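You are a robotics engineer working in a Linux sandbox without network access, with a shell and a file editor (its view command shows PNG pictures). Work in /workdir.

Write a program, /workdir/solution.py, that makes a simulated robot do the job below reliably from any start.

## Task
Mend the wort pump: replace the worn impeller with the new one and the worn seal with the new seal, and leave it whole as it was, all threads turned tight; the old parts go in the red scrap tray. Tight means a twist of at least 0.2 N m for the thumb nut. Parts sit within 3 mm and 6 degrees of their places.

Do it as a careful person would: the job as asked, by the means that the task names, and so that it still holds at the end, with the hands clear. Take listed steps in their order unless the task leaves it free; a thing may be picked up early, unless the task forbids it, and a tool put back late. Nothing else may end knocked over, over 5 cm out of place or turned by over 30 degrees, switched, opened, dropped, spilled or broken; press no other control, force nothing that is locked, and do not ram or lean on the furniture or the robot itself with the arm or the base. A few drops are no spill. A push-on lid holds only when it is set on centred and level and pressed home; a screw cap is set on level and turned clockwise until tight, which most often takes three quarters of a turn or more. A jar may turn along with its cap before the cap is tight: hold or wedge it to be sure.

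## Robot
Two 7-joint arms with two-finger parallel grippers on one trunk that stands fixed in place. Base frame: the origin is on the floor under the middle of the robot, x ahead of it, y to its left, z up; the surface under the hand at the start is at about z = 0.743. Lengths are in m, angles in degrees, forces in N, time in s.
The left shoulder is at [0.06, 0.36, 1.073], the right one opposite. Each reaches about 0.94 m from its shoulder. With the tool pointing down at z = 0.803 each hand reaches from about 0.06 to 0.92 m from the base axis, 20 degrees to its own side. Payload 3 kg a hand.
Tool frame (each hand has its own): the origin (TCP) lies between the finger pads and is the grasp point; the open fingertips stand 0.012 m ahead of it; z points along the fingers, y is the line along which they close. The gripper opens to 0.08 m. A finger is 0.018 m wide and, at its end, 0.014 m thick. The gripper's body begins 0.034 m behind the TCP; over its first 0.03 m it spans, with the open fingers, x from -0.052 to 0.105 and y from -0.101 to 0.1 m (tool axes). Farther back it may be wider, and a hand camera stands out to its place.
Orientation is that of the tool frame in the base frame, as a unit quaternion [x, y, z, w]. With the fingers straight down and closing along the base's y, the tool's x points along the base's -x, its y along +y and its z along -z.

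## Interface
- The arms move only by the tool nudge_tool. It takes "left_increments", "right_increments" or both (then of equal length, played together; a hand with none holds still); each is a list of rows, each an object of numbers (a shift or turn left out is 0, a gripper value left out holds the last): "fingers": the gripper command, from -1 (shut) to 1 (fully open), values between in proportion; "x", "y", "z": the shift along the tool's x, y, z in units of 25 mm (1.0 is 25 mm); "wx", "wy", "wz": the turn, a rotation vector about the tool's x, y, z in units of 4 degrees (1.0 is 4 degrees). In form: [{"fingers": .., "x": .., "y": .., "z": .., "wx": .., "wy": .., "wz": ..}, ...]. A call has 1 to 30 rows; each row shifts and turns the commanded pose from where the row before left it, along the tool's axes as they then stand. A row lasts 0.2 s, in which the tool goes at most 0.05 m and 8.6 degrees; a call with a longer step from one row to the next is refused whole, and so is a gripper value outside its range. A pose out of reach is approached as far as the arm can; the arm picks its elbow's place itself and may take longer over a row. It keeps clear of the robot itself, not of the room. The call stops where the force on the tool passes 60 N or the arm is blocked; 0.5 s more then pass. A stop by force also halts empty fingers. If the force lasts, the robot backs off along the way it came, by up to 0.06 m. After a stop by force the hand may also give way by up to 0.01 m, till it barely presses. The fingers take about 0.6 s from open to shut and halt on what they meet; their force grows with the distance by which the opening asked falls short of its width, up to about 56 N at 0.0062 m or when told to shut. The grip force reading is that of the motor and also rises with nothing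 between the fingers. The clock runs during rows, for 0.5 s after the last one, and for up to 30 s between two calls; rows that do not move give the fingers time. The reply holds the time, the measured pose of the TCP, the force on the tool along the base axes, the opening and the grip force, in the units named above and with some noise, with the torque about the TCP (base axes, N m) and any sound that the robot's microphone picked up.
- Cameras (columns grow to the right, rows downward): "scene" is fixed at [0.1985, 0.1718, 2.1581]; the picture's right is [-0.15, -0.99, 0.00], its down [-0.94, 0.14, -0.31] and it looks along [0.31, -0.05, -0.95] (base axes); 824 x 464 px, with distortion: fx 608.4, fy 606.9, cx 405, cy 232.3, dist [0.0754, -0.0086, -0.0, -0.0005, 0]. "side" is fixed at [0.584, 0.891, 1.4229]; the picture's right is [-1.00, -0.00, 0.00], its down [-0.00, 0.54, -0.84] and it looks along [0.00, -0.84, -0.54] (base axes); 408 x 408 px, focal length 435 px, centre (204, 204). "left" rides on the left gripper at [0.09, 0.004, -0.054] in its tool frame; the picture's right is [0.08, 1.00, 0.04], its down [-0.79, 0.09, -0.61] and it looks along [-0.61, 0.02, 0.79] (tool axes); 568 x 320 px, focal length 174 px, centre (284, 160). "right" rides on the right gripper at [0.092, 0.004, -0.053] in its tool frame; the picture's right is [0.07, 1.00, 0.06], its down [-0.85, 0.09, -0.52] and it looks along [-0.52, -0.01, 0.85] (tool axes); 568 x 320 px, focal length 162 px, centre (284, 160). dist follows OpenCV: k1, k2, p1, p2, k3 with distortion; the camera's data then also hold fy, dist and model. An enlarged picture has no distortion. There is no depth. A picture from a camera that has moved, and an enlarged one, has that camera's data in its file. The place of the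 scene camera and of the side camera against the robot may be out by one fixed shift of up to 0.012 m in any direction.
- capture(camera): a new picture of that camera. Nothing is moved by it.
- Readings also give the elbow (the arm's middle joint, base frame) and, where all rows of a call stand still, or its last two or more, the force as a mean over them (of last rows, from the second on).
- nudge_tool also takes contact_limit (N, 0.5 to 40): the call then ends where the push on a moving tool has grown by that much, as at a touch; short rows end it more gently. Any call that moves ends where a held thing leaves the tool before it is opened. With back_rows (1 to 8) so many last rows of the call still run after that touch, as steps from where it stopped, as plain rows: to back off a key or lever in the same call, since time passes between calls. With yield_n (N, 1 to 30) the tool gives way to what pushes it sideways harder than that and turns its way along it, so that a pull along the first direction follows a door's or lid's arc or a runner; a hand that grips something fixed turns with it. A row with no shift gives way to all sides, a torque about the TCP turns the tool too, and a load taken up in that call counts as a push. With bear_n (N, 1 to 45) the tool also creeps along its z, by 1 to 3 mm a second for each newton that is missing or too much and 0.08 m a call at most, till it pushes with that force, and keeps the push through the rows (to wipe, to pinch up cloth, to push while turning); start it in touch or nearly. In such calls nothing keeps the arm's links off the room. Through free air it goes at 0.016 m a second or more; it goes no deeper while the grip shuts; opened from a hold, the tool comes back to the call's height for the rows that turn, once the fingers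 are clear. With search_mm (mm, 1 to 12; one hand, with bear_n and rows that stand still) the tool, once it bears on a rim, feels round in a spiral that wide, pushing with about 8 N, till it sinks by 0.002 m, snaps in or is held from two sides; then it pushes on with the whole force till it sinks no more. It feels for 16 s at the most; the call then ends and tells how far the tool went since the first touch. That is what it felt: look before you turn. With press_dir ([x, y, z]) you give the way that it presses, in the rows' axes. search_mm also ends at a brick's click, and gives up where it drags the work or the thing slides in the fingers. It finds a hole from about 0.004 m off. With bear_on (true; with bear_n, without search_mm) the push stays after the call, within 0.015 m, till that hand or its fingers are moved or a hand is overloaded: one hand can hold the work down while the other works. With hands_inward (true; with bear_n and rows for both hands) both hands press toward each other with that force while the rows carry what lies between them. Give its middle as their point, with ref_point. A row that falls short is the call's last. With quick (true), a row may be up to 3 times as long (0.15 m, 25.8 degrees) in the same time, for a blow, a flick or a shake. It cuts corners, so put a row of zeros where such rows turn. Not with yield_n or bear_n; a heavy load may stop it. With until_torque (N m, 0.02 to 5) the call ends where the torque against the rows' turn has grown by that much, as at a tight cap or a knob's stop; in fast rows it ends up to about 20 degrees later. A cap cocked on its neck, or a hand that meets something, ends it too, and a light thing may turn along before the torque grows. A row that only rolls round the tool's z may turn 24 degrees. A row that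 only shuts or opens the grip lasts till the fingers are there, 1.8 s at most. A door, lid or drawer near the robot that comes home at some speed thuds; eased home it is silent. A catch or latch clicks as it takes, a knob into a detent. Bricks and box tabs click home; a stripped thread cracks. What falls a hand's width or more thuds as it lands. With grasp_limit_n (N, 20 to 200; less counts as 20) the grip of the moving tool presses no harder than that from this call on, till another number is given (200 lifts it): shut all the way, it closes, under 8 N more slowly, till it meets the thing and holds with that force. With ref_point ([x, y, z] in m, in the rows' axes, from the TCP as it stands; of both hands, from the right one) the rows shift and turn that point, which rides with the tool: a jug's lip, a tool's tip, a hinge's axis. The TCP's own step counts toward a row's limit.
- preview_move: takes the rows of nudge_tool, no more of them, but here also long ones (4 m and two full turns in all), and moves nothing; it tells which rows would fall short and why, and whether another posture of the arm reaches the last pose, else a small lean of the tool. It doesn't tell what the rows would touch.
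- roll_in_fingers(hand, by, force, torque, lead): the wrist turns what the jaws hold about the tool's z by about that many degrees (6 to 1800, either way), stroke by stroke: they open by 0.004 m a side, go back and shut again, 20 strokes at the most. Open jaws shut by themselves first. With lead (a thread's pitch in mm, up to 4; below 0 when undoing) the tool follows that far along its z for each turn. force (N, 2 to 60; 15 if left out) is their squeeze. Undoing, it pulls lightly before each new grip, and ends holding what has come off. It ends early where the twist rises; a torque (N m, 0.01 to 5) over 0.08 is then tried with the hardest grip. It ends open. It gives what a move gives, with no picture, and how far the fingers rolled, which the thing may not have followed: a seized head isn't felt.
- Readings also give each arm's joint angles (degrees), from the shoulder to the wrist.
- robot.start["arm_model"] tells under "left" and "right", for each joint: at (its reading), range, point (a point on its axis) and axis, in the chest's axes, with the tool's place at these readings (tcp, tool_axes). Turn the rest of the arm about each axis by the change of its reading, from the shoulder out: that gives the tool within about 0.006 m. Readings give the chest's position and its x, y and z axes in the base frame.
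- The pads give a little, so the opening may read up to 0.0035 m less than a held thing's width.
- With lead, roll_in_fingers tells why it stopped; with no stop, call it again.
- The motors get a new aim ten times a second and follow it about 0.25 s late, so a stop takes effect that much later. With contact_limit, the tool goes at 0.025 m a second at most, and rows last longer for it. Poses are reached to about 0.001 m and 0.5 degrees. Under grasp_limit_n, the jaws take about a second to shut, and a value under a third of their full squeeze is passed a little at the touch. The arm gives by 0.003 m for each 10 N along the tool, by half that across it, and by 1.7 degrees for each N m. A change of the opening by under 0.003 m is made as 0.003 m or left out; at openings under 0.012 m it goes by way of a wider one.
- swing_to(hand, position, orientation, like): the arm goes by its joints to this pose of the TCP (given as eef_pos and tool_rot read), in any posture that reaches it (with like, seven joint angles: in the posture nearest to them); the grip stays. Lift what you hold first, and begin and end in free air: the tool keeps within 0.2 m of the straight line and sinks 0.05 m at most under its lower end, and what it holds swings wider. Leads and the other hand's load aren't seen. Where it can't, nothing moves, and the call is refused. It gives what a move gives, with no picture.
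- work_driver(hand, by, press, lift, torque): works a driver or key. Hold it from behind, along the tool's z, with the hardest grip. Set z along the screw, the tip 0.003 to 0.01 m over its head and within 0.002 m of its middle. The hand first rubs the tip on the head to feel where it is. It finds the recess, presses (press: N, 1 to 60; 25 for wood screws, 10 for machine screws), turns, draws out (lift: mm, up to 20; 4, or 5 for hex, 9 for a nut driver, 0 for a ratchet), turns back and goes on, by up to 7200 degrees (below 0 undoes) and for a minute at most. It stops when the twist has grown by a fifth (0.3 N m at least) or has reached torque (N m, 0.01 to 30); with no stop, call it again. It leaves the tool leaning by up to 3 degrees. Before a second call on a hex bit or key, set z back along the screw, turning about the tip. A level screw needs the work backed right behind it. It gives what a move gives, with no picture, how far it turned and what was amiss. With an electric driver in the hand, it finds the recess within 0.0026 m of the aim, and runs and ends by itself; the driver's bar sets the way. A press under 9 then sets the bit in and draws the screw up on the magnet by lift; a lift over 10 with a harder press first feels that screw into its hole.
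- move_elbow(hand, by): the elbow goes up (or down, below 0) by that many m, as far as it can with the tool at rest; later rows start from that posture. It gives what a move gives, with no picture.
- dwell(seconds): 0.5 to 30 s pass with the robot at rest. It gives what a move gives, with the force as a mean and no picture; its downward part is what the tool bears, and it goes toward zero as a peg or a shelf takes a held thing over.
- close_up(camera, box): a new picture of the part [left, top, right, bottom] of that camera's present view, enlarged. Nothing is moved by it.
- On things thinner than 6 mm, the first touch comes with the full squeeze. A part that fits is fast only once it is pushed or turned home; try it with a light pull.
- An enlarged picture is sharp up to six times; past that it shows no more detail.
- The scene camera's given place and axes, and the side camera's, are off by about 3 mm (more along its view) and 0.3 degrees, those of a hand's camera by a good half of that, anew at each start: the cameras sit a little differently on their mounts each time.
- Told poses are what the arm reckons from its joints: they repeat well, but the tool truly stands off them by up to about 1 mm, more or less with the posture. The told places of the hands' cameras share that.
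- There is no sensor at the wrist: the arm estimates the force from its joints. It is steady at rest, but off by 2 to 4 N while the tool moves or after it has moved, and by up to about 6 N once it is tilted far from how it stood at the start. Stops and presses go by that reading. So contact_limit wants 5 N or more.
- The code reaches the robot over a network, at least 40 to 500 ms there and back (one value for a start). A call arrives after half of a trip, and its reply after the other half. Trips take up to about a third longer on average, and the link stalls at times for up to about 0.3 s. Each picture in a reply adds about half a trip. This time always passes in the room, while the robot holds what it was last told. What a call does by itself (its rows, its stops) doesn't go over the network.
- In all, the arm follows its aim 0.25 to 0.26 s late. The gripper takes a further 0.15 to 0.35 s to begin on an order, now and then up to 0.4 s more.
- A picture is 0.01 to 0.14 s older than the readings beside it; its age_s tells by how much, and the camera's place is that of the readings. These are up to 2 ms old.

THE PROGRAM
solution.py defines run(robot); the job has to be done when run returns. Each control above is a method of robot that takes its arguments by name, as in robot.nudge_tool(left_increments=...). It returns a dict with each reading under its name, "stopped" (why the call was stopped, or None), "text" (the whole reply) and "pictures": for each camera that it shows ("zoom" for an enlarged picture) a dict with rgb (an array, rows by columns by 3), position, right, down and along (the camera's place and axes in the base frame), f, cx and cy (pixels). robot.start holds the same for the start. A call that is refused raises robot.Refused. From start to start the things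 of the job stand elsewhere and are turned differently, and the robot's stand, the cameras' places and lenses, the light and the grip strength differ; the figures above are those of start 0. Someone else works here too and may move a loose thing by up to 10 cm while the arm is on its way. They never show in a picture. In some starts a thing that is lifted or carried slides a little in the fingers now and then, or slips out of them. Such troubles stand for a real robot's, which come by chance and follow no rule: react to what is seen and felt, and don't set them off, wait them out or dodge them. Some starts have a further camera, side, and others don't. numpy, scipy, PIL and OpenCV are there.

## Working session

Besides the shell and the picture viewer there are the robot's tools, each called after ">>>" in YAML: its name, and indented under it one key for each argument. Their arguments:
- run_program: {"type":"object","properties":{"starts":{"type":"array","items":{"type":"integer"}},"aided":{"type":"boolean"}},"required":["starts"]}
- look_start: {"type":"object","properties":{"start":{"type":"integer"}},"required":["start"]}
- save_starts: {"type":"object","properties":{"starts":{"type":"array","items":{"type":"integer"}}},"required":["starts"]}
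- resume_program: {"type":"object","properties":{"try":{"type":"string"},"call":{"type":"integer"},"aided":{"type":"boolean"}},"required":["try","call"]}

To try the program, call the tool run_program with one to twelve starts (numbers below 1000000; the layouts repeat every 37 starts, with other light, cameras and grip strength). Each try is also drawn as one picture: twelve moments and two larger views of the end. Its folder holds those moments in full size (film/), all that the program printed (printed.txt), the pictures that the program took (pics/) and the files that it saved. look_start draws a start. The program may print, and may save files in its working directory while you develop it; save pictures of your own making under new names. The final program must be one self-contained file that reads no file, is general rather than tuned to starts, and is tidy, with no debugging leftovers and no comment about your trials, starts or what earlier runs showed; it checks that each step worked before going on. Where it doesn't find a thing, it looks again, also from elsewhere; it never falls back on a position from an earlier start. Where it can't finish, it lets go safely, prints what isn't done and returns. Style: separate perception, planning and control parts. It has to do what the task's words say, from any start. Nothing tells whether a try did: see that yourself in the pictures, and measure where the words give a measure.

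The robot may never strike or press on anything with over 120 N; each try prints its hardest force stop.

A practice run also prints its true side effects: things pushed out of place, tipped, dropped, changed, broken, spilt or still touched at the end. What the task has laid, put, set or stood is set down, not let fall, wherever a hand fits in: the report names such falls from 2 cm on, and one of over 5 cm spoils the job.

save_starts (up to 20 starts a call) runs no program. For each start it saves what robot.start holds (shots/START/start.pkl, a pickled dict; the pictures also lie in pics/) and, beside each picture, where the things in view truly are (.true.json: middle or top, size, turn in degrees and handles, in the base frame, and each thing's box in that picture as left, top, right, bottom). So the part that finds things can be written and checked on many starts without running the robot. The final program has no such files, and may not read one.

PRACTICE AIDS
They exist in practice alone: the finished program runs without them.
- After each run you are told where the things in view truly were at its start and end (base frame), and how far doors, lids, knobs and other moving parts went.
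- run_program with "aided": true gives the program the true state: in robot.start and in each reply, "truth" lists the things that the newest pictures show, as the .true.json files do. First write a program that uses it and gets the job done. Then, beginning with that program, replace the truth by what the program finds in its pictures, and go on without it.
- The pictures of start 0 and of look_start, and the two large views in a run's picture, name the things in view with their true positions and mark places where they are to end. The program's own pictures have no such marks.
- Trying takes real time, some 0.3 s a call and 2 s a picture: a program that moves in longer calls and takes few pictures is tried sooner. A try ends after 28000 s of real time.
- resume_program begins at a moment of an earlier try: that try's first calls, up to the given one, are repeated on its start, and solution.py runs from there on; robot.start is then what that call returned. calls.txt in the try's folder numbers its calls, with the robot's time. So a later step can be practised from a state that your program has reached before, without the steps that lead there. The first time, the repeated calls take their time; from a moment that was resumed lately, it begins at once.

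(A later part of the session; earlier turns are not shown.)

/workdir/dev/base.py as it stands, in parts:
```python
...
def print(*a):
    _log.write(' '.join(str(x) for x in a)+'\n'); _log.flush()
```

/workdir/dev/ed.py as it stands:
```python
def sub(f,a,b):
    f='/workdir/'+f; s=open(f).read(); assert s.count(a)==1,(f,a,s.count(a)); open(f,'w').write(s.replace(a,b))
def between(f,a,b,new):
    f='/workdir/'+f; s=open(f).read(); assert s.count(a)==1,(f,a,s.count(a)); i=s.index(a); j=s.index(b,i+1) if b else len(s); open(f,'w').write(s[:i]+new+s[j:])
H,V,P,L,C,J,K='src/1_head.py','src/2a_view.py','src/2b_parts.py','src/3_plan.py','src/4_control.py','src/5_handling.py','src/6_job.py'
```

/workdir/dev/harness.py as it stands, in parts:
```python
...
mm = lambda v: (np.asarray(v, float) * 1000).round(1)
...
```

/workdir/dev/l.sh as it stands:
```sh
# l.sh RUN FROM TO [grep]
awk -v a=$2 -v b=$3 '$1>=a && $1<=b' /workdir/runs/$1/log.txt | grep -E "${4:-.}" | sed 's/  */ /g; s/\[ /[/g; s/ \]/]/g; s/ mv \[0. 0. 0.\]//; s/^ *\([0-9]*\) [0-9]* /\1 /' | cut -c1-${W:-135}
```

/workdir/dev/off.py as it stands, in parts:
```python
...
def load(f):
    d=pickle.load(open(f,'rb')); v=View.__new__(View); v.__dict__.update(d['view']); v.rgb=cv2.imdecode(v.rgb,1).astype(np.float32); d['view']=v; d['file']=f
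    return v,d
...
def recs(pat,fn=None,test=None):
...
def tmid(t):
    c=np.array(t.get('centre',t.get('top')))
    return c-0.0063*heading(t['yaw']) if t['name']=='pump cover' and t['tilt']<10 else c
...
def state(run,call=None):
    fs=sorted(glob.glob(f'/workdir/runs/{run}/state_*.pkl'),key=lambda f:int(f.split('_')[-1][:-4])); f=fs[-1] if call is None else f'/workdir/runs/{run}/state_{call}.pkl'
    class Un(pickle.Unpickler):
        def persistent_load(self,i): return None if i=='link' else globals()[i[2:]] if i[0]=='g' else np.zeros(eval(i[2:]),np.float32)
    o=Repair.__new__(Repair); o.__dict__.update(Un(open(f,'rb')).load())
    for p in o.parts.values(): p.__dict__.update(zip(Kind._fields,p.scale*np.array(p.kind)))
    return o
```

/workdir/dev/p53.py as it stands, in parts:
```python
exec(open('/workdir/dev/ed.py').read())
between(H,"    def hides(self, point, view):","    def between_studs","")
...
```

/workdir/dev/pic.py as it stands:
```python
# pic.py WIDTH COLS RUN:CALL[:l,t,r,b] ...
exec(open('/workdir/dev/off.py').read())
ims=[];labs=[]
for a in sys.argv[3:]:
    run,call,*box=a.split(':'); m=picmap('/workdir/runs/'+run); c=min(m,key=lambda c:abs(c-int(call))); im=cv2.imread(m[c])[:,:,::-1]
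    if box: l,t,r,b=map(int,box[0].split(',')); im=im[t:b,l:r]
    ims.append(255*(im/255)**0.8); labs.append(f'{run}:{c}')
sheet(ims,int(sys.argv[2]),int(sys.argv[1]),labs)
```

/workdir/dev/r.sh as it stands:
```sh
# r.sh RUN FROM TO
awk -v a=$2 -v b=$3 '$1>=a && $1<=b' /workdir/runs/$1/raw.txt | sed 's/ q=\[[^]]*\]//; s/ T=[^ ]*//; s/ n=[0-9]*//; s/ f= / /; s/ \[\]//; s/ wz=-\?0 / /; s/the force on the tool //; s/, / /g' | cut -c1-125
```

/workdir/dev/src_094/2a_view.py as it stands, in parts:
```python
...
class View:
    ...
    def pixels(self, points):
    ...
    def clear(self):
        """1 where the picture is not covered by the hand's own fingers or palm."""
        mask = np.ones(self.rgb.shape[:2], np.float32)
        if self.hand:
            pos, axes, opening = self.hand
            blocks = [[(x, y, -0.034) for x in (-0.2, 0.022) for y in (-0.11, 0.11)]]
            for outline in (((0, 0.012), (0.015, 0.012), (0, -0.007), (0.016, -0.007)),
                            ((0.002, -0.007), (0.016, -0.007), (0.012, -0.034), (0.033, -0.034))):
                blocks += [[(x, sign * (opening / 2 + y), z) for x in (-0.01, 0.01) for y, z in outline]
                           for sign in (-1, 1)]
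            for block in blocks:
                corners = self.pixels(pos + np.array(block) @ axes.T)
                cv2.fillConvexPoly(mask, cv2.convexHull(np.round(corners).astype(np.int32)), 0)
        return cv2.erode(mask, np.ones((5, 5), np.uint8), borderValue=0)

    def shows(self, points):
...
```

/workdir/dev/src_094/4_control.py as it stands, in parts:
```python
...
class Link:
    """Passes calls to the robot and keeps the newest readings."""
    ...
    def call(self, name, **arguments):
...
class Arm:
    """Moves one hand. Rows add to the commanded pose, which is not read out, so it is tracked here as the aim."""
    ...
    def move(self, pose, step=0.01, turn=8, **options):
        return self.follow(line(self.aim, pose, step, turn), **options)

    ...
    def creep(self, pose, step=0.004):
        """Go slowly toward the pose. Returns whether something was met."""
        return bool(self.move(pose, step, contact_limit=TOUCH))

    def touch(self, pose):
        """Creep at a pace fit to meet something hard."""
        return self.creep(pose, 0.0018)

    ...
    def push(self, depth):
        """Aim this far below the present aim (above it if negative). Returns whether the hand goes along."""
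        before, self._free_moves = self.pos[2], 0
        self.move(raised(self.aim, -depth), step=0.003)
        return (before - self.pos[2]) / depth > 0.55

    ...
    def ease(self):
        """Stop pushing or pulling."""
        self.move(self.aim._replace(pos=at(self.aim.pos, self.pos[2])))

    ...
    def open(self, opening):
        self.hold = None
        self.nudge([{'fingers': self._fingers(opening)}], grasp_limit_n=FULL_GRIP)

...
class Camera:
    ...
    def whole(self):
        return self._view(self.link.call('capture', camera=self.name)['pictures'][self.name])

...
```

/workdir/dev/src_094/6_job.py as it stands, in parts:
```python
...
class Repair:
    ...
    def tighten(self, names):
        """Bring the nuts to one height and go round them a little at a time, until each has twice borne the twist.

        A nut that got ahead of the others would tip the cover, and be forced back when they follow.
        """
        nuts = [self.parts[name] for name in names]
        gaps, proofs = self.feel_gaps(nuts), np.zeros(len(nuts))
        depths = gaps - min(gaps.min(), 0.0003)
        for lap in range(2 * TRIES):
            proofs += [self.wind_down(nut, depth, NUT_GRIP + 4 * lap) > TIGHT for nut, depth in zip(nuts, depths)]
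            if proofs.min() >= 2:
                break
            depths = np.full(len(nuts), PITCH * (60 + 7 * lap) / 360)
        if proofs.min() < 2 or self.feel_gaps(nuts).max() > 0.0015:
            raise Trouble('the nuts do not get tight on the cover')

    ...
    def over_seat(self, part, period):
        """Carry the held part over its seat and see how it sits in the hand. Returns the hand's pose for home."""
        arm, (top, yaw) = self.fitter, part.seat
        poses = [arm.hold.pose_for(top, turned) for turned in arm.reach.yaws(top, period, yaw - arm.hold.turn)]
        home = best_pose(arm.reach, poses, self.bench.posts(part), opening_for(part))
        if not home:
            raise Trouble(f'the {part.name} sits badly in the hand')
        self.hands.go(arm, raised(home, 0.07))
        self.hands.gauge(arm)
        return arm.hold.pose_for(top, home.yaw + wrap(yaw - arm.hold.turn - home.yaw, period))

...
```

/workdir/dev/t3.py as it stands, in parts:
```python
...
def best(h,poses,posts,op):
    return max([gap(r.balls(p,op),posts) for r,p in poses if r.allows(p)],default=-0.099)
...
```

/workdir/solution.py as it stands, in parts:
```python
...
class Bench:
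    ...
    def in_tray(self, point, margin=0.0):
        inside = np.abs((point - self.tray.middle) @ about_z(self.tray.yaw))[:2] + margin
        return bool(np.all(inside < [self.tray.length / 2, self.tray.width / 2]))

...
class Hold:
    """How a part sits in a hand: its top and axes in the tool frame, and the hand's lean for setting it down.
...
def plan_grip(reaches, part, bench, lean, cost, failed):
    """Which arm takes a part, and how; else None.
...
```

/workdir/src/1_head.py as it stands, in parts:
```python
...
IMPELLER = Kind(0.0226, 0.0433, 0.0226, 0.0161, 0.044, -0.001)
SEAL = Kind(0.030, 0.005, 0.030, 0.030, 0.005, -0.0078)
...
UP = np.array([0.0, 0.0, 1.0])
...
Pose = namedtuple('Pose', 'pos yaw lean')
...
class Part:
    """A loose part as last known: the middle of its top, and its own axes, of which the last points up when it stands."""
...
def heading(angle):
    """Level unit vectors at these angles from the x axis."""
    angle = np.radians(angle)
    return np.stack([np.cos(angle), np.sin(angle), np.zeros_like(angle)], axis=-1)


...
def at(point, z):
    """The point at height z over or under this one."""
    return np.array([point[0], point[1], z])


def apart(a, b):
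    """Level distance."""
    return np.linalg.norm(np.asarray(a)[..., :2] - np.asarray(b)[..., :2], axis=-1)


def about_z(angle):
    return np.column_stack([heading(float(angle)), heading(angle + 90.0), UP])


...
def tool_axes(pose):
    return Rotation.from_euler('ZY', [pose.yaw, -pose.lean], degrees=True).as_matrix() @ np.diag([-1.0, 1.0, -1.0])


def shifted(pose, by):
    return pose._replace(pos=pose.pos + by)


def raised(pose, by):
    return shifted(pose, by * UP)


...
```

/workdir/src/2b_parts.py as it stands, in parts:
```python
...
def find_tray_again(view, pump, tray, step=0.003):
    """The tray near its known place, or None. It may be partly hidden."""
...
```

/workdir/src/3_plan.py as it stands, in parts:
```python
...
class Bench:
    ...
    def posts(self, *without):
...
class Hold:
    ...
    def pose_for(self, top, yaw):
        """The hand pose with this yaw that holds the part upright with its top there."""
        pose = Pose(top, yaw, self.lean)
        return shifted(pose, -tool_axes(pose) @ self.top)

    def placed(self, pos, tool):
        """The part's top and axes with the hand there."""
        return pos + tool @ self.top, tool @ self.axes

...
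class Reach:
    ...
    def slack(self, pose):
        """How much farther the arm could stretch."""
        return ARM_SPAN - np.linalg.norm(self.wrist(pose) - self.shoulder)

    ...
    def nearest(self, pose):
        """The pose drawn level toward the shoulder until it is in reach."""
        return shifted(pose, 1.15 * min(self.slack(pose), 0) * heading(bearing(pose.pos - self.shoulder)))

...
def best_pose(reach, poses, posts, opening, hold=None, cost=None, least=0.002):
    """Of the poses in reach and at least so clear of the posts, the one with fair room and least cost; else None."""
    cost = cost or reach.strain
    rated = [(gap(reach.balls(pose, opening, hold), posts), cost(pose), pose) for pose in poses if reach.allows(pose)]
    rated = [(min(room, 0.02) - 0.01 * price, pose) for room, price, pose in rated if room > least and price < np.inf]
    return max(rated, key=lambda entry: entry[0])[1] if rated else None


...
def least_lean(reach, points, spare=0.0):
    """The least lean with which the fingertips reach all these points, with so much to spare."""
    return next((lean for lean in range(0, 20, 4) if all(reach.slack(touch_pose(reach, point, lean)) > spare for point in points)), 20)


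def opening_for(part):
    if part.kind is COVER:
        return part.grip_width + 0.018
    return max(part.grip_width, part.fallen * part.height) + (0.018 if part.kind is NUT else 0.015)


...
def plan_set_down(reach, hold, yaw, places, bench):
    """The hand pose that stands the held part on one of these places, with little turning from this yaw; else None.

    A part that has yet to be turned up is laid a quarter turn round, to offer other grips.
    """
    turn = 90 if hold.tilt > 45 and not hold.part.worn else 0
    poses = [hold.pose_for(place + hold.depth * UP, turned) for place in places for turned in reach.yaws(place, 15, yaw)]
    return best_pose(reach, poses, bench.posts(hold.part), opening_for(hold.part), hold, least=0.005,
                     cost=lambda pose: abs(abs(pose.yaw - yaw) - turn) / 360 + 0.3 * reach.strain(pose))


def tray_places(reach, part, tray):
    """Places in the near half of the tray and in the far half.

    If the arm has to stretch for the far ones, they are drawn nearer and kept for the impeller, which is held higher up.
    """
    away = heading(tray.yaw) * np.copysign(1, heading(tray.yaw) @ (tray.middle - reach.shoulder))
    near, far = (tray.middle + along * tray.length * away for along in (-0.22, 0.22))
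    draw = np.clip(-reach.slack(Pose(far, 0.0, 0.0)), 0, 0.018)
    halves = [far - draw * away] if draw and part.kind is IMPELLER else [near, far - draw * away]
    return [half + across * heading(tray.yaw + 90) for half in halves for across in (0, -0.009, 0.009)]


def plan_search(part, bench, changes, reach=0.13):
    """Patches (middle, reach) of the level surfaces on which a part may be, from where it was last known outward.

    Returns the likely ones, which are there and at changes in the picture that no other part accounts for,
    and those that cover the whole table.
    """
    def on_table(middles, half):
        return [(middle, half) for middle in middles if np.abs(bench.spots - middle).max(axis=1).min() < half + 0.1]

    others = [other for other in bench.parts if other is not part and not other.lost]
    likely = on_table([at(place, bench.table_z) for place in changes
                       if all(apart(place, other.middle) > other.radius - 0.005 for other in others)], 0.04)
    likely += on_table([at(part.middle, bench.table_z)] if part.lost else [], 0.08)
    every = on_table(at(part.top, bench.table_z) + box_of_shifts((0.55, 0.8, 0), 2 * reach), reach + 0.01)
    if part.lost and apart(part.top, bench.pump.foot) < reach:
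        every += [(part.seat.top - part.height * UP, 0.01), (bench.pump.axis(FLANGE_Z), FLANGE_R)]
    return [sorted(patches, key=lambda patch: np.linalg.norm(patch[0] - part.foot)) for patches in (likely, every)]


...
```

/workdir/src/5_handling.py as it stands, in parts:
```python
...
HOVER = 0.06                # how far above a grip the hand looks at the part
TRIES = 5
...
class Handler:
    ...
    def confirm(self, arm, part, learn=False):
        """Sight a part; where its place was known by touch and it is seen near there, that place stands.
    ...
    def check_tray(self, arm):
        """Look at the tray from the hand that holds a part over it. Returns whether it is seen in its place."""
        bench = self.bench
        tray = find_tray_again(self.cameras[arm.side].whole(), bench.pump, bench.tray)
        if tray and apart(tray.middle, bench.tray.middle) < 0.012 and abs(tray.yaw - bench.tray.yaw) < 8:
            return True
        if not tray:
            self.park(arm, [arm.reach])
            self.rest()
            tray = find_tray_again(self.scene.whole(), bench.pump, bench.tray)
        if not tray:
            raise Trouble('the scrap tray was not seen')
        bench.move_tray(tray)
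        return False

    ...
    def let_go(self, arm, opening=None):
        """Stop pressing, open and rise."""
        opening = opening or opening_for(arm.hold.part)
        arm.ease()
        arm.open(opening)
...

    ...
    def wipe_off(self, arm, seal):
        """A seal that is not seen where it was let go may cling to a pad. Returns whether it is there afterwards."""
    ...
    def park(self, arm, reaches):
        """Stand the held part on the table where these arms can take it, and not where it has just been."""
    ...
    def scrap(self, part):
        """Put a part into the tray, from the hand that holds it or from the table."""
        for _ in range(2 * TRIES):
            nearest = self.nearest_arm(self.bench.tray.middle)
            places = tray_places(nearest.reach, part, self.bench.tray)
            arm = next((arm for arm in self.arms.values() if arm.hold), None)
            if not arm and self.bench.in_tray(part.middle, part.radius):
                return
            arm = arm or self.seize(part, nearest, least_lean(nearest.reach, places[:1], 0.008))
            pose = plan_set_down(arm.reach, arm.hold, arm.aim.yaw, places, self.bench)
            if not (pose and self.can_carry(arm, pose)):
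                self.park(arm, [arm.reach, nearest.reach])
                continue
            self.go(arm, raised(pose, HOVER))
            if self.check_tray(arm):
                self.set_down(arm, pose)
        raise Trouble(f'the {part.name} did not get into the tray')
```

```bash
cd /workdir && cp -r src dev/src_096 && cat > dev/p54.py <<'E'
exec(open('/workdir/dev/ed.py').read())
sub(V,"""                corners = self.pixels(pos + np.array(block) @ axes.T)
                cv2.fillConvexPoly(mask, cv2.convexHull(np.round(corners).astype(np.int32)), 0)
        return cv2.erode(mask, np.ones((5, 5), np.uint8), borderValue=0)
""","""                cv2.fillConvexPoly(mask, self._hull(pos + np.array(block) @ axes.T), 0)
        return cv2.erode(mask, np.ones((5, 5), np.uint8), borderValue=0)

    def _hull(self, points):
        return cv2.convexHull(np.round(self.pixels(points)).astype(np.int32))

    def leave_out(self, part):
        \"\"\"Count what this part covers as not shown.\"\"\"
        rim = (part.radius + 0.002) * heading(np.arange(0, 360, 30)) @ part.axes.T
        cv2.fillConvexPoly(self.clear, self._hull(np.vstack([part.top + rim, part.foot + rim])), 0)
""")
sub(J,"""        bench = self.bench
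        tray = find_tray_again(self.cameras[arm.side].whole(), bench.pump, bench.tray)
""","""        bench, view = self.bench, self.cameras[arm.side].whole()
        view.leave_out(arm.hold.part)
        tray = find_tray_again(view, bench.pump, bench.tray)
""")
sub(L,"""    def placed(self, pos, tool):
""","""    def pose_over(self, place, yaw):
        \"\"\"The hand pose with this yaw that sets the part down with its middle over this place.\"\"\"
        pose = self.pose_for(place + self.depth * UP, yaw)
        return shifted(pose, at(self.part.height / 2 * tool_axes(pose) @ self.axes[:, 2], 0.0))

    def placed(self, pos, tool):
""")
sub(L,"poses = [hold.pose_for(place + hold.depth * UP, turned) for place","poses = [hold.pose_over(place, turned) for place")
between(L,"def tray_places(","def plan_search(",'''def tray_places(reach, part, tray):
    """Places in the near half of the tray and in the far half, and then, in case these are taken, all over it.

    If the arm has to stretch for the far ones, they are drawn nearer and kept for the impeller, which is held higher up.
    """
    away = heading(tray.yaw) * np.copysign(1, heading(tray.yaw) @ (tray.middle - reach.shoulder))
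    near, far = (tray.middle + along * tray.length * away for along in (-0.22, 0.22))
    draw = np.clip(-reach.slack(Pose(far, 0.0, 0.0)), 0, 0.018)
    halves = [far - draw * away] if draw and part.kind is IMPELLER else [near, far - draw * away]
    free = np.array([tray.length, tray.width]) / 2 - part.radius - 0.012
    return ([half + across * heading(tray.yaw + 90) for half in halves for across in (0, -0.009, 0.009)],
            [tray.middle + about_z(tray.yaw) @ (*free * shares, 0) for shares in product(np.linspace(-1, 1, 7), (-1, 0, 1))])


''')
sub(J,"""            places = tray_places(nearest.reach, part, self.bench.tray)
""","""            best, others = tray_places(nearest.reach, part, self.bench.tray)
""")
sub(J,"least_lean(nearest.reach, places[:1], 0.008))","least_lean(nearest.reach, best[:1], 0.008))")
sub(J,"""            pose = plan_set_down(arm.reach, arm.hold, arm.aim.yaw, places, self.bench)
            if not""","""            pose = plan_set_down(arm.reach, arm.hold, arm.aim.yaw, best, self.bench)
            if not pose and arm is nearest and laps > 1:
                pose = plan_set_down(arm.reach, arm.hold, arm.aim.yaw, others, self.bench)
            if not""")
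sub(J,"""from the table.\"\"\"
        for _ in range(2 * TRIES):""","""from the table.\"\"\"
        for laps in range(2 * TRIES):""")
sub(K,"""        home = best_pose(arm.reach, poses, self.bench.posts(part), opening_for(part))
""","""        homes = (best_pose(arm.reach, poses, self.bench.posts(part), opening_for(part), least=least) for least in (0.002, 0.001, -0.002))
        home = next(filter(None, homes), None)
""")
E
python3 dev/p54.py; cat > /tmp/t4.py <<'E'
exec(open('dev/off.py').read())
out=[]
for pat in ('085*','094*','096*'):
  for r in recs(pat,fn=('find_tray_again',)):
    v,pump,tr=r['args'][:3]
    if not v.hand: continue
    t=[r['truth'][k][0] for k in r['truth'] if 'tray' in k and r['truth'][k][0].get('top') is not None]
    if not t: continue
    t=t[0]
    c=[(n,r['truth'][n][0]) for n in ('worn impeller','worn seal') if n in r['truth'] and np.linalg.norm(tmid(r['truth'][n][0])-v.hand[0])<0.045]
    if not c: continue
    n,h=c[0]; p=Part(n,IMPELLER if 'imp' in n else SEAL,pump.scale); p.top=tmid(h)+p.height/2*UP
    tr=tr._replace(middle=at(t['top'],tr.middle[2]))
    a=find_tray_again(v,pump,tr); v.leave_out(p); b=find_tray_again(v,pump,tr)
    e=[apart(x.middle,t['top'])*1000 if x else 999 for x in (a,b)]
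    out.append(e)
    if max(e)>7: print(r['id'],n,np.round(e,1))
out=np.array(out); print(len(out),np.percentile(out,[50,90,100],axis=0))
E
python3 /tmp/t4.py
```

```text
085s62/291 worn seal [10.8  3. ]
085s62/293 worn seal [9.5 3. ]
096s113/323 worn impeller [20.1  0. ]
096s113/327 worn impeller [13.4  0. ]
096s113/331 worn impeller [20.1  0. ]
096s113/335 worn impeller [13.4  0. ]
096s113/339 worn impeller [13.4  0. ]
096s117/289 worn impeller [8.5 8.5]
79 [[ 3.      3.    ]
 [ 7.0636  4.5941]
 [20.1246  8.4853]]
```

```bash
cd /workdir && ls runs/096_start113 | head -30; python3 dev/pic.py 420 4 096_start113:402 096_start113:406 096_start113:413 096_start113:421; sh dev/r.sh 096_start113 405 436 | cut -c1-200; grep -l "wipe_off" runs/0[789]*/log.txt | head; grep -h "accept False .*seal" runs/0[789]*/log.txt | grep confirm | wc -l; grep "accept False .*seal" runs/0[789]*/log.txt | grep confirm | cut -c1-170
```

```text
calls.txt
film
film.png
log.txt
pics
printed.txt
raw.txt
rec.pkl
solution.py
state_0.pkl
state_1005.pkl
state_127.pkl
state_198.pkl
state_269.pkl
state_288.pkl
state_351.pkl
state_372.pkl
state_491.pkl
state_511.pkl
state_535.pkl
state_57.pkl
state_575.pkl
state_581.pkl
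state_607.pkl
state_624.pkl
state_675.pkl
state_727.pkl
state_746.pkl
state_831.pkl
405 l dz=104.1 wz=15 p=[0.4469 0.1539 0.82] F=[0.3 -0.8 1.1] w=0.0046 
407 l dz=30.0 p=[0.4471 0.1549 0.7893] F=[-0.1 -0.3 -0.5] w=0.0046 
408 l dz=17.5 [7] p=[0.4469 0.1547 0.771] F=[0.7 0.9 0.8] w=0.0046 
409 l dz=50.5 [7] p=[0.4471 0.1546 0.7528] F=[0.6 1.3 2.7] w=0.0043 : changed by as much as was asked; the 
410 l dz=0.0 p=[0.4472 0.1546 0.7529] F=[1.0 1.2 1.3] w=0.0043 
411 l dz=0.0 f=-0.50 [200] p=[0.4472 0.1546 0.7529] F=[1.0 1.1 1.4] w=0.0194 
412 l dz=-58.3 p=[0.4468 0.1545 0.8135] F=[1.1 0.3 -1.0] w=0.0194 
414 l dz=43.7 p=[0.4468 0.154 0.7682] F=[-0.2 0.7 1.5] w=0.0194 
415 l dz=24.3 [7] p=[0.4474 0.1547 0.7529] F=[0.4 1.7 2.1] w=0.0194 : changed by as much as was asked; the 
416 l dz=2.9 p=[0.4475 0.1546 0.7528] F=[-0.8 1.5 9.7] w=0.0194 
417 l dz=0.0 f=-0.25 [200] p=[0.4473 0.1546 0.7529] F=[0.4 0.3 0.8] w=0.0294 
418 l dz=-2.9 p=[0.4473 0.1546 0.7529] F=[0.5 0.3 0.8] w=0.0294 
419 l dz=0.0 f=-0.50 [200] p=[0.4473 0.1546 0.7529] F=[0.4 0.3 0.7] w=0.0194 
420 l dz=-58.3 p=[0.4472 0.1544 0.8132] F=[-0.1 -0.2 -1.2] w=0.0194 
422 l dz=-152.1 p=[0.4464 0.1543 0.9694] F=[0.1 -0.4 0.5] w=0.0194 
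424 l dz=0.2 p=[0.2806 0.6 1.1229] F=[0.4 0.1 -0.2] w=0.0194 
436 l dz=1.1 f=1.0 p=[0.4266 0.1406 0.969] F=[0.5 1.1 1.0] w=0.0799 
11
runs/073_start33/log.txt: 341  616 accept False  worn seal [ 0.727 -0.167  0.743] tilt 0/0 ERR [0.4 0.8 0.1] mv [0. 0. 0.]  confirm 0.00
runs/073_start35/log.txt: 362  603 accept False  worn seal [ 0.778 -0.018  0.739] tilt 0/0 ERR [-0.7  0.3 -0.1] mv [0. 0. 0.]  confirm 0.00
runs/073_start54/log.txt: 432  889 accept False  worn seal [ 0.693 -0.334  0.741] tilt 0/0 ERR [-4.5 -3.7  1.3] mv [0. 0. 0.]  confirm 0.00
runs/073_start64/log.txt: 379  843 accept False  worn seal [ 0.767 -0.304  0.744] tilt 0/0 ERR [1.8 0.1 0.6] mv [0. 0. 0.]  confirm 0.00
runs/074_start49/log.txt: 417  832 accept False  new seal [ 0.409 -0.026  0.751] tilt 0/0 ERR [-47.7  79.3  -0.1] mv [0. 0. 0.]  confirm 0.00
runs/074_start52/log.txt: 310  578 accept False  worn seal [ 0.441 -0.099  0.749] tilt 0/3 ERR [ -0.2   7.8 -61.1] mv [0. 0. 0.]  confirm 0.00
runs/079_start45/log.txt: 323  599 accept False  worn seal [0.453 0.14  0.739] tilt 0/0 ERR [-44.7  26.5   0.7] mv [0. 0. 0.]  confirm 0.00
runs/079_start58/log.txt: 340  666 accept False  worn seal [0.455 0.021 0.738] tilt 0/0 ERR [ -2.9 -77.2   0.6] mv [0. 0. 0.]  confirm 0.00
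runs/085_start90/log.txt: 325  566 accept False  worn seal [ 0.627 -0.223  0.75 ] tilt 0/3 ERR [ -8.3   2.2 -61.7] mv [0. 0. 0.]  confirm 0.00
runs/096_start113/log.txt: 413  820 accept False  worn seal [0.426 0.14  0.741] tilt 0/2 ERR [  6.5   3.2 -61.8] mv [0. 0. 0.]  confirm 0.00
runs/096_start113/log.txt: 421  833 accept False  worn seal [0.426 0.14  0.741] tilt 0/2 ERR [  5.5   4.2 -61.8] mv [0. 0. 0.]  confirm 0.00
```

View /workdir/view/a.png

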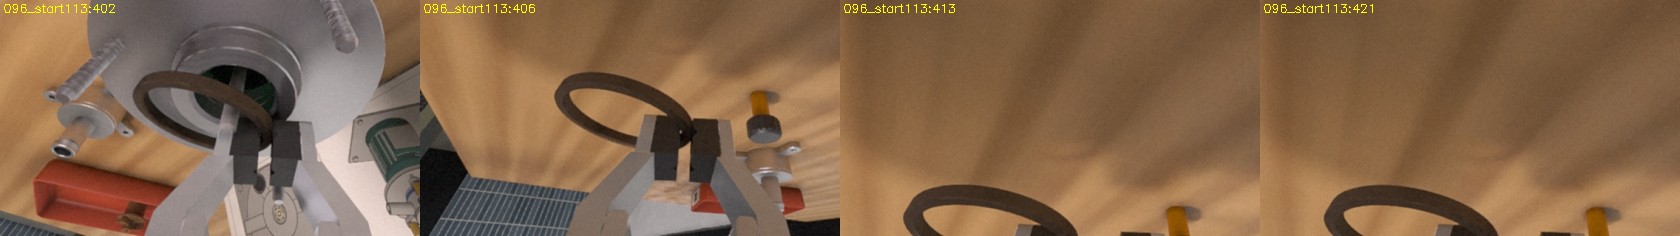

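```bash
cd /workdir && grep -n "RESUME\|HOOK\|UNTIL" dev/harness.py; cat dev/mk.sh; tail -12 runs/08[6-9]_start90/solution.py | head -60
```

```text
52:    if CALLS[0] - (RESUME[1] if RESUME else 0) > CAP[0] or time.time() - T0 > 60 * CAP[1]: log('TROUBLE cap reached'); raise Missing('cap reached')
124:_steps = Repair.steps; RESUME = None; UNTIL = None; HOOK = {}
127:    if not RESUME: return _init(self, robot)
128:    self.__dict__.update(load_state('/workdir/runs/%s/state_%d.pkl' % RESUME[:2], Link(robot))); CALLS[0] = RESUME[1]
131:    ov = getattr(self.hands, 'overview', None); run = '/workdir/runs/' + RESUME[0]
147:            if title in HOOK: HOOK[title](self)
154:    return out[titles.index(RESUME[2]) if RESUME else 0:titles.index(UNTIL) + 1 if UNTIL else None]
cd /workdir; cat src/*.py dev/harness.py > solution.py; [ -n "$1" ] && printf '%s\n' "$1" >> solution.py; python3 -m py_compile solution.py; python3 -m pyflakes solution.py 2>/dev/null | headtail: option used in invalid context -- 1
```

```bash
cd /workdir && sed -n 120,156p dev/harness.py; for d in runs/*_start90 runs/*_start52; do echo $d; tail -n 8 $d/solution.py | grep -v "^    out\|^Repair\|^    titles\|^    return" | tail -n 8; done
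```

```text
        try: action(*a)
        except Trouble as t: log('TROUBLE', t); raise
        except Exception: log('CRASH', traceback.format_exc()); raise
    return _attempt(g, *a)
_steps = Repair.steps; RESUME = None; UNTIL = None; HOOK = {}
_init = Repair.__init__
def init(self, robot):
    if not RESUME: return _init(self, robot)
    self.__dict__.update(load_state('/workdir/runs/%s/state_%d.pkl' % RESUME[:2], Link(robot))); CALLS[0] = RESUME[1]
    import glob
    for p in self.parts.values(): p.__dict__.update(zip(Kind._fields, p.scale * np.array(p.kind)))
    ov = getattr(self.hands, 'overview', None); run = '/workdir/runs/' + RESUME[0]
    if ov is None:
        with open(run + '/rec.pkl', 'rb') as h:
            rs = [pickle.load(h) for _ in range(6)]
        ov = View.__new__(View); ov.__dict__.update([r for r in rs if r['fn'] == 'map_table'][-1]['args'][0][0][1])
    if not hasattr(ov, 'file'):
        cs = [int(l.split()[0]) for l in open(run + '/calls.txt') if 'capture' in l or 'close_up' in l]
        fs = sorted([f for f in glob.glob(run + '/pics/*.png') if '/000_' not in f.split('pics')[1]], key=lambda f: int(os.path.basename(f).split('_')[0]))
        ov.file = dict(zip(cs[::-1], fs[::-1]))[ov.call]
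    ov.rgb = cv2.imread(ov.file)[:, :, ::-1].astype(np.float32); self.hands.overview = ov
Repair.__init__ = init
def steps(self):
    REP[0] = self; link = self.hands.scene.link; note(link.robot.start)
    def wrap_step(title, f):
        def g(*a):
            DEPTH[0] = 0; log('=====', title); save_state(self)
            if title in HOOK: HOOK[title](self)
            f(*a)
            if title.startswith('survey') and TRUTH:
                log('pump', self.pump.foot, round(self.pump.scale, 4), round(self.pump.outlet, 1), 'table err', mm(self.pump.foot[2] - TRUTH['new impeller'][0]['foot_top_z'][0]), 'fitter', self.fitter.side, 'clutter', len(self.bench.clutter))
                for p in self.bench.parts: log('  ', vs(p))
        return g
    out = [(t, wrap_step(t, f), *a) for t, f, *a in _steps(self)]; titles = [s[0] for s in out]
    return out[titles.index(RESUME[2]) if RESUME else 0:titles.index(UNTIL) + 1 if UNTIL else None]
Repair.steps = steps
runs/085_start90
            f(*a)
            if title.startswith('survey') and TRUTH:
                log('pump', self.pump.foot, round(self.pump.scale, 4), round(self.pump.outlet, 1), 'table err', mm(self.pump.foot[2] - TRUTH['new impeller'][0]['foot_top_z'][0]), 'fitter', self.fitter.side, 'clutter', len(self.bench.clutter))
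                for p in self.bench.parts: log('  ', vs(p))
        return g
runs/086_start90
        link.call('capture',camera='left'); s=TRUTH['worn seal'][0]; print(t,mm((tmid(s)-arm.pos)@arm.axes),s['tilt'],s['centre'],arm.width)
    where('start')
    arm.move(raised(arm.aim,-0.05)); where('low')
    arm.open(0.08); where('wide')
    arm.open(0.02); where('narrow')
    arm.touch(raised(arm.aim,-0.02)); arm.push(0.003); where('pressed')
    arm.open(0.035); where('opened')
    arm.move(raised(arm.aim,0.02)); where('up')
runs/087_start90
    def where(t):
        link.call('capture',camera='left'); s=TRUTH['worn seal'][0]; print(t,mm((tmid(s)-arm.pos)@arm.axes),s['tilt'],s['centre'],arm.width)
    arm.move(raised(arm.aim,-0.05)); where('low')
    arm.touch(raised(arm.aim,-0.02)); arm.push(0.003); where('pressed')
    arm.open(0.03); where('opened')
    arm.move(raised(arm.aim,0.012)); where('up')
    arm.open(0.02); where('narrow')
    arm.open(0.045); where('45')
runs/074_start52
            f(*a)
            if title.startswith('survey') and TRUTH:
                log('pump', self.pump.foot, round(self.pump.scale, 4), round(self.pump.outlet, 1), 'table err', mm(self.pump.foot[2] - TRUTH['new impeller'][0]['foot_top_z'][0]), 'fitter', self.fitter.side, 'clutter', len(self.bench.clutter))
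                for p in self.bench.parts: log('  ', vs(p))
        return g
```

```bash
cd /workdir && tail -n 14 runs/087_start90/solution.py; cat runs/086_start90/printed.txt runs/087_start90/printed.txt; grep -n "SLID worn seal" runs/085_start90/log.txt runs/074_start52/log.txt | cut -c1-200; W=150 sh dev/l.sh 085_start90 310 326 | head;  W=150 sh dev/l.sh 074_start52 295 311 | head
```

```text
    out = [(t, wrap_step(t, f), *a) for t, f, *a in _steps(self)]; titles = [s[0] for s in out]
    return out[titles.index(RESUME[2]) if RESUME else 0:titles.index(UNTIL) + 1 if UNTIL else None]
Repair.steps = steps
def run(robot):
    link=Link(robot); link.readings['arm_model']=pickle.load(open('/workdir/shots/0/start.pkl','rb'))['arm_model']
    arm=Arm(link,'left')
    def where(t):
        link.call('capture',camera='left'); s=TRUTH['worn seal'][0]; print(t,mm((tmid(s)-arm.pos)@arm.axes),s['tilt'],s['centre'],arm.width)
    arm.move(raised(arm.aim,-0.05)); where('low')
    arm.touch(raised(arm.aim,-0.02)); arm.push(0.003); where('pressed')
    arm.open(0.03); where('opened')
    arm.move(raised(arm.aim,0.012)); where('up')
    arm.open(0.02); where('narrow')
    arm.open(0.045); where('45')
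start [-0.4 33.4 10.2] 3 [0.635, -0.225, 0.812] 0.0195
low [-0.3 33.4 10.4] 3 [0.635, -0.225, 0.762] 0.0195
wide [ 3.9 46.4 21.5] 0 [0.648, -0.226, 0.75] 0.0799
narrow [ 3.9 46.4 21.5] 0 [0.648, -0.226, 0.75] 0.0197
pressed [ 2.5 45.9 16. ] 0 [0.648, -0.226, 0.75] 0.0195
opened [ 2.5 45.9 16.3] 0 [0.648, -0.226, 0.75] 0.0354
up [ 5.8 46.1 32.4] 0 [0.648, -0.226, 0.75] 0.0356
low [ 0.1 33.4 11.2] 3 [0.635, -0.225, 0.761] 0.0195
pressed [-0.8 33.1 10.3] 3 [0.635, -0.225, 0.752] 0.0195
opened [ 0.4 38.1 12.1] 0 [0.64, -0.225, 0.75] 0.0304
up [ 2.6 38.3 20.7] 0 [0.64, -0.225, 0.75] 0.0304
narrow [ 2.6 38.3 20.6] 0 [0.64, -0.225, 0.75] 0.0204
45 [ 2.6 38.3 20.6] 0 [0.64, -0.225, 0.75] 0.0454
runs/085_start90/log.txt:51: 316  556 !SLID worn seal [ 1.8 25.8 13.7] [ 1.  25.4 13.4] tilt 18 10
runs/085_start90/log.txt:54: 321  563 !SLID worn seal [ 1.  25.4 13.4] [ 0.1 26.2 10.1] tilt 10 3
runs/074_start52/log.txt:57: 302  568 !SLID worn seal [ 1.3 26.3 13.6] [ 0.9 25.7 12.8] tilt 16 8
runs/074_start52/log.txt:59: 306  575 !SLID worn seal [ 0.9 25.7 12.8] [ 0.4 26.  10.6] tilt 8 3
313 gauge l y-87 l0 w4.8 worn seal [0.658 0.095 0.882] tilt 17/18 ERR [-0.1 -0.7 -0.1] mv [0.1 0.5 1.4] sup 0.85
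313 grasp True l y-87 l0 w4.8 worn seal [0.658 0.095 0.882] tilt 17/18 ERR [-0.1 -0.7 -0.1] 
316 !SLID worn seal [1.8 25.8 13.7] [1. 25.4 13.4] tilt 18 10
317 check_tray True l y-102 l13 w4.6 worn seal [0.627 -0.223 0.815] tilt 11/10 ERR [0.2 -0. -0.4] 
318 gauge l y-102 l13 w4.6 worn seal [0.627 -0.223 0.816] tilt 10/10 ERR [-0.1 -0.2 0.7] mv [-0.4 -0.1 1.2] sup 0.82
321 !SLID worn seal [1. 25.4 13.4] [0.1 26.2 10.1] tilt 10 3
325 accept False worn seal [0.627 -0.223 0.75] tilt 0/3 ERR [-8.3 2.2 -61.7] confirm 0.00
299 gauge l y-102 l0 w4.8 worn seal [0.704 0.041 0.886] tilt 15/16 ERR [-0.1 0.5 0.4] mv [0.6 1.5 2.3] sup 0.86
299 grasp True l y-102 l0 w4.8 worn seal [0.704 0.041 0.886] tilt 15/16 ERR [-0.1 0.5 0.4] 
302 !SLID worn seal [1.3 26.3 13.6] [0.9 25.7 12.8] tilt 16 8
303 gauge l y-162 l12 w4.8 worn seal [0.44 -0.099 0.814] tilt 8/8 ERR [1. 0.2 0.3] mv [0.1 0.3 0.9] sup 0.70
306 !SLID worn seal [0.9 25.7 12.8] [0.4 26. 10.6] tilt 8 3
310 accept False worn seal [0.441 -0.099 0.749] tilt 0/3 ERR [-0.2 7.8 -61.1] confirm 0.00
```

```bash
cd /workdir && cat > dev/p55.py <<'E'
exec(open('/workdir/dev/ed.py').read())
between(L,"def tray_places(","def plan_search(",'''def tray_places(reach, part, tray, anywhere):
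    """Places in the near half of the tray and in the far half; with anywhere, all over its floor as well.

    If the arm has to stretch for the far ones, they are drawn nearer and kept for the impeller, which is held higher up.
    """
    away = heading(tray.yaw) * np.copysign(1, heading(tray.yaw) @ (tray.middle - reach.shoulder))
    near, far = (tray.middle + along * tray.length * away for along in (-0.22, 0.22))
    draw = np.clip(-reach.slack(Pose(far, 0.0, 0.0)), 0, 0.018)
    halves = [far - draw * away] if draw and part.kind is IMPELLER else [near, far - draw * away]
    play = np.array([tray.length, tray.width]) / 2 - part.radius - 0.012
    floor = [tray.middle + about_z(tray.yaw) @ (*play * shares, 0) for shares in product(np.linspace(-1, 1, 7), (-1, 0, 1))]
    return [half + across * heading(tray.yaw + 90) for half in halves for across in (0, -0.009, 0.009)] + floor * anywhere


''')
sub(J,"""            best, others = tray_places(nearest.reach, part, self.bench.tray)
""","""            places = tray_places(nearest.reach, part, self.bench.tray, anywhere=lap > 1)
""")
sub(J,"least_lean(nearest.reach, best[:1], 0.008))","least_lean(nearest.reach, places[:1], 0.008))")
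sub(J,"""            pose = plan_set_down(arm.reach, arm.hold, arm.aim.yaw, best, self.bench)
            if not pose and arm is nearest and laps > 1:
                pose = plan_set_down(arm.reach, arm.hold, arm.aim.yaw, others, self.bench)
""","""            pose = plan_set_down(arm.reach, arm.hold, arm.aim.yaw, places, self.bench)
""")
sub(J,"for laps in range","for lap in range")
E
python3 dev/p55.py; cat > /tmp/cl.py <<'E'
def run(robot):
    link=Link(robot); link.readings['arm_model']=pickle.load(open('/workdir/shots/0/start.pkl','rb'))['arm_model']
    arm=Arm(link,'left')
    def where(t):
        link.call('capture',camera='left'); s=TRUTH['worn seal'][0]; print(t,mm((tmid(s)-arm.pos)@arm.axes),s['tilt'],s['centre'],arm.width,arm.pos,arm.force)
    where('start'); pose=raised(arm.aim,-HOVER)
    arm.move(raised(pose,0.03)); arm.creep(raised(pose,0.012))
    arm.touch(raised(pose,-DEEP)); where('down'); arm.ease(); arm.open(0.02); where('open'); low=arm.aim
    arm.move(raised(low,0.015)); where('up')
    if TRUTH['worn seal'][0]['centre'][2]>arm.pos[2]-0.018:
        arm.touch(raised(low,-0.01)); low=arm.aim
        for lean in (low.lean-25,):
            arm.move(low._replace(lean=lean),turn=4); where('rock')
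        arm.move(low,turn=4); where('back')
        arm.move(raised(low,0.015)); where('up')
E
sh dev/mk.sh "$(cat /tmp/cl.py; echo DEEP=0.04)"
```

```text
(no output)
```

>>> resume_program:
  try: "096_start113"
  call: 406
  aided: true

```text
start 113: the program ran to its end; ended at 819 s after 10 calls; force stops 0; side effects: the hand isn't clear of pump seal old; picture: runs/097_start113/film.png
truly, at the start (base frame, m): new impeller middle [0.587, 0.449, 0.759], turned -157.0 degrees; new seal middle [0.721, 0.415, 0.757], turned -4.0 degrees; pump cover middle [0.674, 0.24, 0.899], turned -84.0 degrees; thumb nut middle [0.718, 0.23, 0.895], turned -84.0 degrees; thumb nut middle [0.668, 0.293, 0.895], turned -84.0 degrees; thumb nut middle [0.632, 0.221, 0.895], turned -84.0 degrees; scrap tray top [0.787, -0.171, 0.743], turned -66.0 degrees
truly, at the end (base frame, m): new impeller middle [0.587, 0.449, 0.759], turned -157.0 degrees; new seal middle [0.721, 0.415, 0.757], turned -4.0 degrees; pump cover middle [0.666, 0.0, 0.77], turned -85.0 degrees; thumb nut middle [0.486, 0.245, 0.758], turned 21.0 degrees; thumb nut middle [0.545, 0.11, 0.758], turned 7.0 degrees; thumb nut middle [0.515, 0.35, 0.758], turned 37.0 degrees; worn impeller middle [0.824, -0.154, 0.763], turned -167.0 degrees; worn seal middle [0.424, 0.136, 0.741], turned -105.0 degrees; scrap tray top [0.787, -0.171, 0.743], turned -66.0 degrees; seal rest middle [0.719, 0.416, 0.747], turned -92.0 degrees
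start [ -0.3 -25.6   7.4] 11 [0.425, 0.139, 0.814] 0.0043 [0.4461 0.1536 0.821 ] [ 0.8 -0.4  1.1]
down [ -0.4 -24.9   8. ] 11 [0.426, 0.139, 0.746] 0.0043 [0.4464 0.1535 0.7536] [0.5 0.3 1.6]
open [ -0.8 -28.1  13.3] 0 [0.424, 0.136, 0.741] 0.0203 [0.4464 0.1535 0.7536] [0.7 0.1 2.1]
up [  2.7 -28.1  28.1] 0 [0.424, 0.136, 0.741] 0.0203 [0.4464 0.1536 0.7688] [ 1.8  0.  -1.6]
```

```bash
cd /workdir && cat > /tmp/cl2.py <<'E'
def run(robot):
    link=Link(robot); link.readings['arm_model']=pickle.load(open('/workdir/shots/0/start.pkl','rb'))['arm_model']
    arm=Arm(link,'left')
    def where(t):
        link.call('capture',camera='left'); s=TRUTH['worn seal'][0]; print(t,mm((tmid(s)-arm.pos)@arm.axes),s['tilt'],s['centre'],arm.width,arm.pos,arm.force)
    where('start'); arm.move(raised(arm.aim,0.015-HOVER))
    if TRUTH['worn seal'][0]['centre'][2]>arm.pos[2]-0.018:
        arm.touch(raised(arm.aim,-0.025)); low=arm.aim; where('down')
        for lean in (low.lean-25,):
            arm.move(low._replace(lean=lean),turn=4); where('rock')
        arm.move(low,turn=4); where('back')
        arm.move(raised(low,0.015)); where('up')
E
sh dev/mk.sh "$(cat /tmp/cl2.py)"
```

```text
(no output)
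```

>>> resume_program:
  try: "096_start113"
  call: 413
  aided: true

```text
start 113: the program ran to its end; ended at 821 s after 2 calls; force stops 0; side effects: the hand isn't clear of pump seal old; picture: runs/098_start113/film.png
truly, at the start (base frame, m): new impeller middle [0.587, 0.449, 0.759], turned -157.0 degrees; new seal middle [0.721, 0.415, 0.757], turned -4.0 degrees; pump cover middle [0.674, 0.24, 0.899], turned -84.0 degrees; thumb nut middle [0.718, 0.23, 0.895], turned -84.0 degrees; thumb nut middle [0.668, 0.293, 0.895], turned -84.0 degrees; thumb nut middle [0.632, 0.221, 0.895], turned -84.0 degrees; scrap tray top [0.787, -0.171, 0.743], turned -66.0 degrees
truly, at the end (base frame, m): new impeller middle [0.587, 0.449, 0.759], turned -157.0 degrees; new seal middle [0.721, 0.415, 0.757], turned -4.0 degrees; pump cover middle [0.666, 0.0, 0.77], turned -85.0 degrees; thumb nut middle [0.486, 0.245, 0.758], turned 21.0 degrees; thumb nut middle [0.545, 0.11, 0.758], turned 7.0 degrees; thumb nut middle [0.515, 0.35, 0.758], turned 37.0 degrees; worn impeller middle [0.824, -0.154, 0.763], turned -167.0 degrees; worn seal middle [0.424, 0.137, 0.741], turned -105.0 degrees; scrap tray top [0.787, -0.171, 0.743], turned -66.0 degrees; seal rest middle [0.719, 0.416, 0.747], turned -92.0 degrees
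start [ 13.4 -27.7  72.1] 0 [0.424, 0.137, 0.741] 0.0192 [0.4462 0.1545 0.8141] [-0.3 -1.5 -1.4]
```

>>> resume_program:
  try: "085_start90"
  call: 325
  aided: true

```text
start 90: the program ran to its end; ended at 576 s after 10 calls; force stops 0; side effects: the hand isn't clear of pump seal old; picture: runs/099_start90/film.png
truly, at the start (base frame, m): new impeller middle [0.804, 0.21, 0.765], turned -10.0 degrees; new seal middle [0.627, 0.266, 0.763], turned 21.0 degrees; pump cover middle [0.645, 0.102, 0.911], turned -89.0 degrees; thumb nut middle [0.69, 0.087, 0.906], turned -89.0 degrees; thumb nut middle [0.644, 0.157, 0.907], turned 173.0 degrees; thumb nut middle [0.6, 0.085, 0.908], turned 141.0 degrees; worn seal middle [0.645, 0.107, 0.876], turned -89.0 degrees; scrap tray top [0.582, -0.235, 0.748], turned -85.0 degrees; seal rest middle [0.629, 0.268, 0.752], turned -63.0 degrees
truly, at the end (base frame, m): new impeller middle [0.804, 0.21, 0.765], turned -10.0 degrees; new seal middle [0.627, 0.266, 0.763], turned 21.0 degrees; pump cover middle [0.44, 0.33, 0.776], turned -89.0 degrees; thumb nut middle [0.454, 0.17, 0.764], turned -58.0 degrees; thumb nut middle [0.529, -0.055, 0.764], turned -96.0 degrees; thumb nut middle [0.455, 0.05, 0.764], turned -38.0 degrees; worn impeller middle [0.539, -0.24, 0.769], turned -74.0 degrees; worn seal middle [0.633, -0.222, 0.75], turned -103.0 degrees; scrap tray top [0.582, -0.235, 0.748], turned -85.0 degrees; red scrap tray middle [0.582, -0.235, 0.759], turned -85.0 degrees; leaflet middle [0.953, -0.074, 0.886], turned -83.0 degrees
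start [-0.4 33.4 10.2] 3 [0.635, -0.225, 0.812] 0.0195 [ 0.6029 -0.2155  0.8219] [-1.5 -1.2  0.6]
down [-0.6 33.  10.4] 3 [0.635, -0.225, 0.752] 0.0195 [ 0.6033 -0.2153  0.7619] [-0.6 -1.7  1.2]
rock [-1.8 32.6 12.1] 0 [0.634, -0.222, 0.75] 0.0195 [ 0.6022 -0.2146  0.7621] [-0.8 -0.7  1.1]
back [ 2.6 31.2 11.4] 0 [0.633, -0.222, 0.75] 0.0195 [ 0.6025 -0.2155  0.7617] [-0.8 -0.6  0.7]
up [ 5.9 31.  25.4] 0 [0.633, -0.222, 0.75] 0.0195 [ 0.6027 -0.2156  0.7761] [-1.7 -0.6 -0.1]
```

```bash
cd /workdir && grep -n "def wipe_off" -A10 src/5_handling.py; grep -n "anywhere" src/*.py | head; cat > dev/p56.py <<'E'
exec(open('/workdir/dev/ed.py').read())
between(J,"    def wipe_off(","    def park(",'''    def wipe_off(self, arm, seal):
        """A seal that is not seen where it was let go may cling to a pad: press and rock the fingertips on the spot.

        Returns whether it is there afterwards.
        """
        arm.move(raised(arm.aim, 0.015 - HOVER))
        arm.touch(raised(arm.aim, -0.025))
        low = arm.aim
        arm.push(0.003)
        arm.open(opening_for(seal) + 0.01)
        rocked = best_pose(arm.reach, [low._replace(lean=low.lean + by) for by in (-25, 25, -12, 12)], self.bench.posts(seal), None,
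                           cost=lambda pose: -abs(pose.lean - low.lean))
        for pose in (rocked or low, low):
            arm.move(pose, turn=4)
        self.let_go(arm, opening_for(seal))
        return self.confirm(arm, seal)

''')
E
python3 dev/p56.py; sh dev/mk.sh "RESUME=('096_start107',308,'scrap the worn seal'); UNTIL='scrap the worn seal'"
```

```text
349:    def wipe_off(self, arm, seal):
350-        """A seal that is not seen where it was let go may cling to a pad. Returns whether it is there afterwards."""
351-        arm.move(raised(arm.aim, 0.015 - HOVER))
352-        arm.touch(raised(arm.aim, -0.025))
353-        arm.push(0.003)
354-        arm.open(opening_for(seal) + 0.01)
355-        self.let_go(arm, opening_for(seal))
356-        return self.confirm(arm, seal)
357-
358-    def park(self, arm, reaches):
359-        """Stand the held part on the table where these arms can take it, and not where it has just been."""
src/3_plan.py:371:def tray_places(reach, part, tray, anywhere):
src/3_plan.py:372:    """Places in the near half of the tray and in the far half; with anywhere, all over its floor as well.
src/3_plan.py:382:    return [half + across * heading(tray.yaw + 90) for half in halves for across in (0, -0.009, 0.009)] + floor * anywhere
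src/5_handling.py:5:# The share of a part's outline that must show: where the part is expected, anywhere else, and to need no further look.
src/5_handling.py:406:            places = tray_places(nearest.reach, part, self.bench.tray, anywhere=lap > 1)
```

```bash
cd /workdir && cat > /tmp/t5.py <<'E'
exec(open('dev/off.py').read())
o=state('096_start107',489); b=o.bench
arm=o.hands.arms['right']; seal=o.parts['worn seal']
g=plan_grip([arm.reach],seal,b,0,None,[]); hold=Hold(seal,g.pose.pos,tool_axes(g.pose))
for anywhere in (False,True):
    t=time.time(); p=plan_set_down(arm.reach,hold,g.pose.yaw,tray_places(arm.reach,seal,b.tray,anywhere),b)
    print(anywhere,p,round(time.time()-t,2))
    if p:
        top=hold.placed(p.pos,tool_axes(p))[0]; print((top-b.tray.middle)@about_z(b.tray.yaw), b.in_tray(top,seal.radius))
        print('rock',best_pose(arm.reach,[p._replace(lean=p.lean+by) for by in (-25,25,-12,12)],b.posts(seal),None,cost=lambda q:-abs(q.lean-p.lean)))
o=state('096_start107',288); b=o.bench; w=o.parts['worn impeller']; arm=o.hands.arms['right']
g=plan_grip([arm.reach],w,b,0,None,[]); hold=Hold(w,g.pose.pos,tool_axes(g.pose))
p=plan_set_down(arm.reach,hold,g.pose.yaw,tray_places(arm.reach,w,b.tray,False),b)
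w.top,w.axes=hold.placed(p.pos,tool_axes(p)); print(p,(w.middle-b.tray.middle)@about_z(b.tray.yaw))
E
python3 /tmp/t5.py; python3 dev/unused.py; cat src/*.py > solution.py; python3 -m py_compile solution.py; wc solution.py; awk 'length>140' solution.py | wc -l; grep -n "truth\|pickle\|open(" solution.py | grep -v "arm.open\|def open"; cp -r src dev/src_100
```

```text
False None 0.42
True Pose(pos=array([ 0.6833, -0.2745,  0.7533]), yaw=np.float64(45.0), lean=np.float64(0.0)) 2.09
[-0.059   0.0219  0.0051] True
rock Pose(pos=array([ 0.6833, -0.2745,  0.7533]), yaw=np.float64(45.0), lean=np.float64(25.0))
Pose(pos=array([ 0.7323, -0.1742,  0.77  ]), yaw=np.float64(101.45085758688384), lean=np.float64(-0.0)) [0.0447 0.     0.021 ]
unused local map_table seen
unused local map_table seen
2290 lines; longest 137 over 130: 10 over 120: 66
  2289  14245 117381 solution.py
0
```

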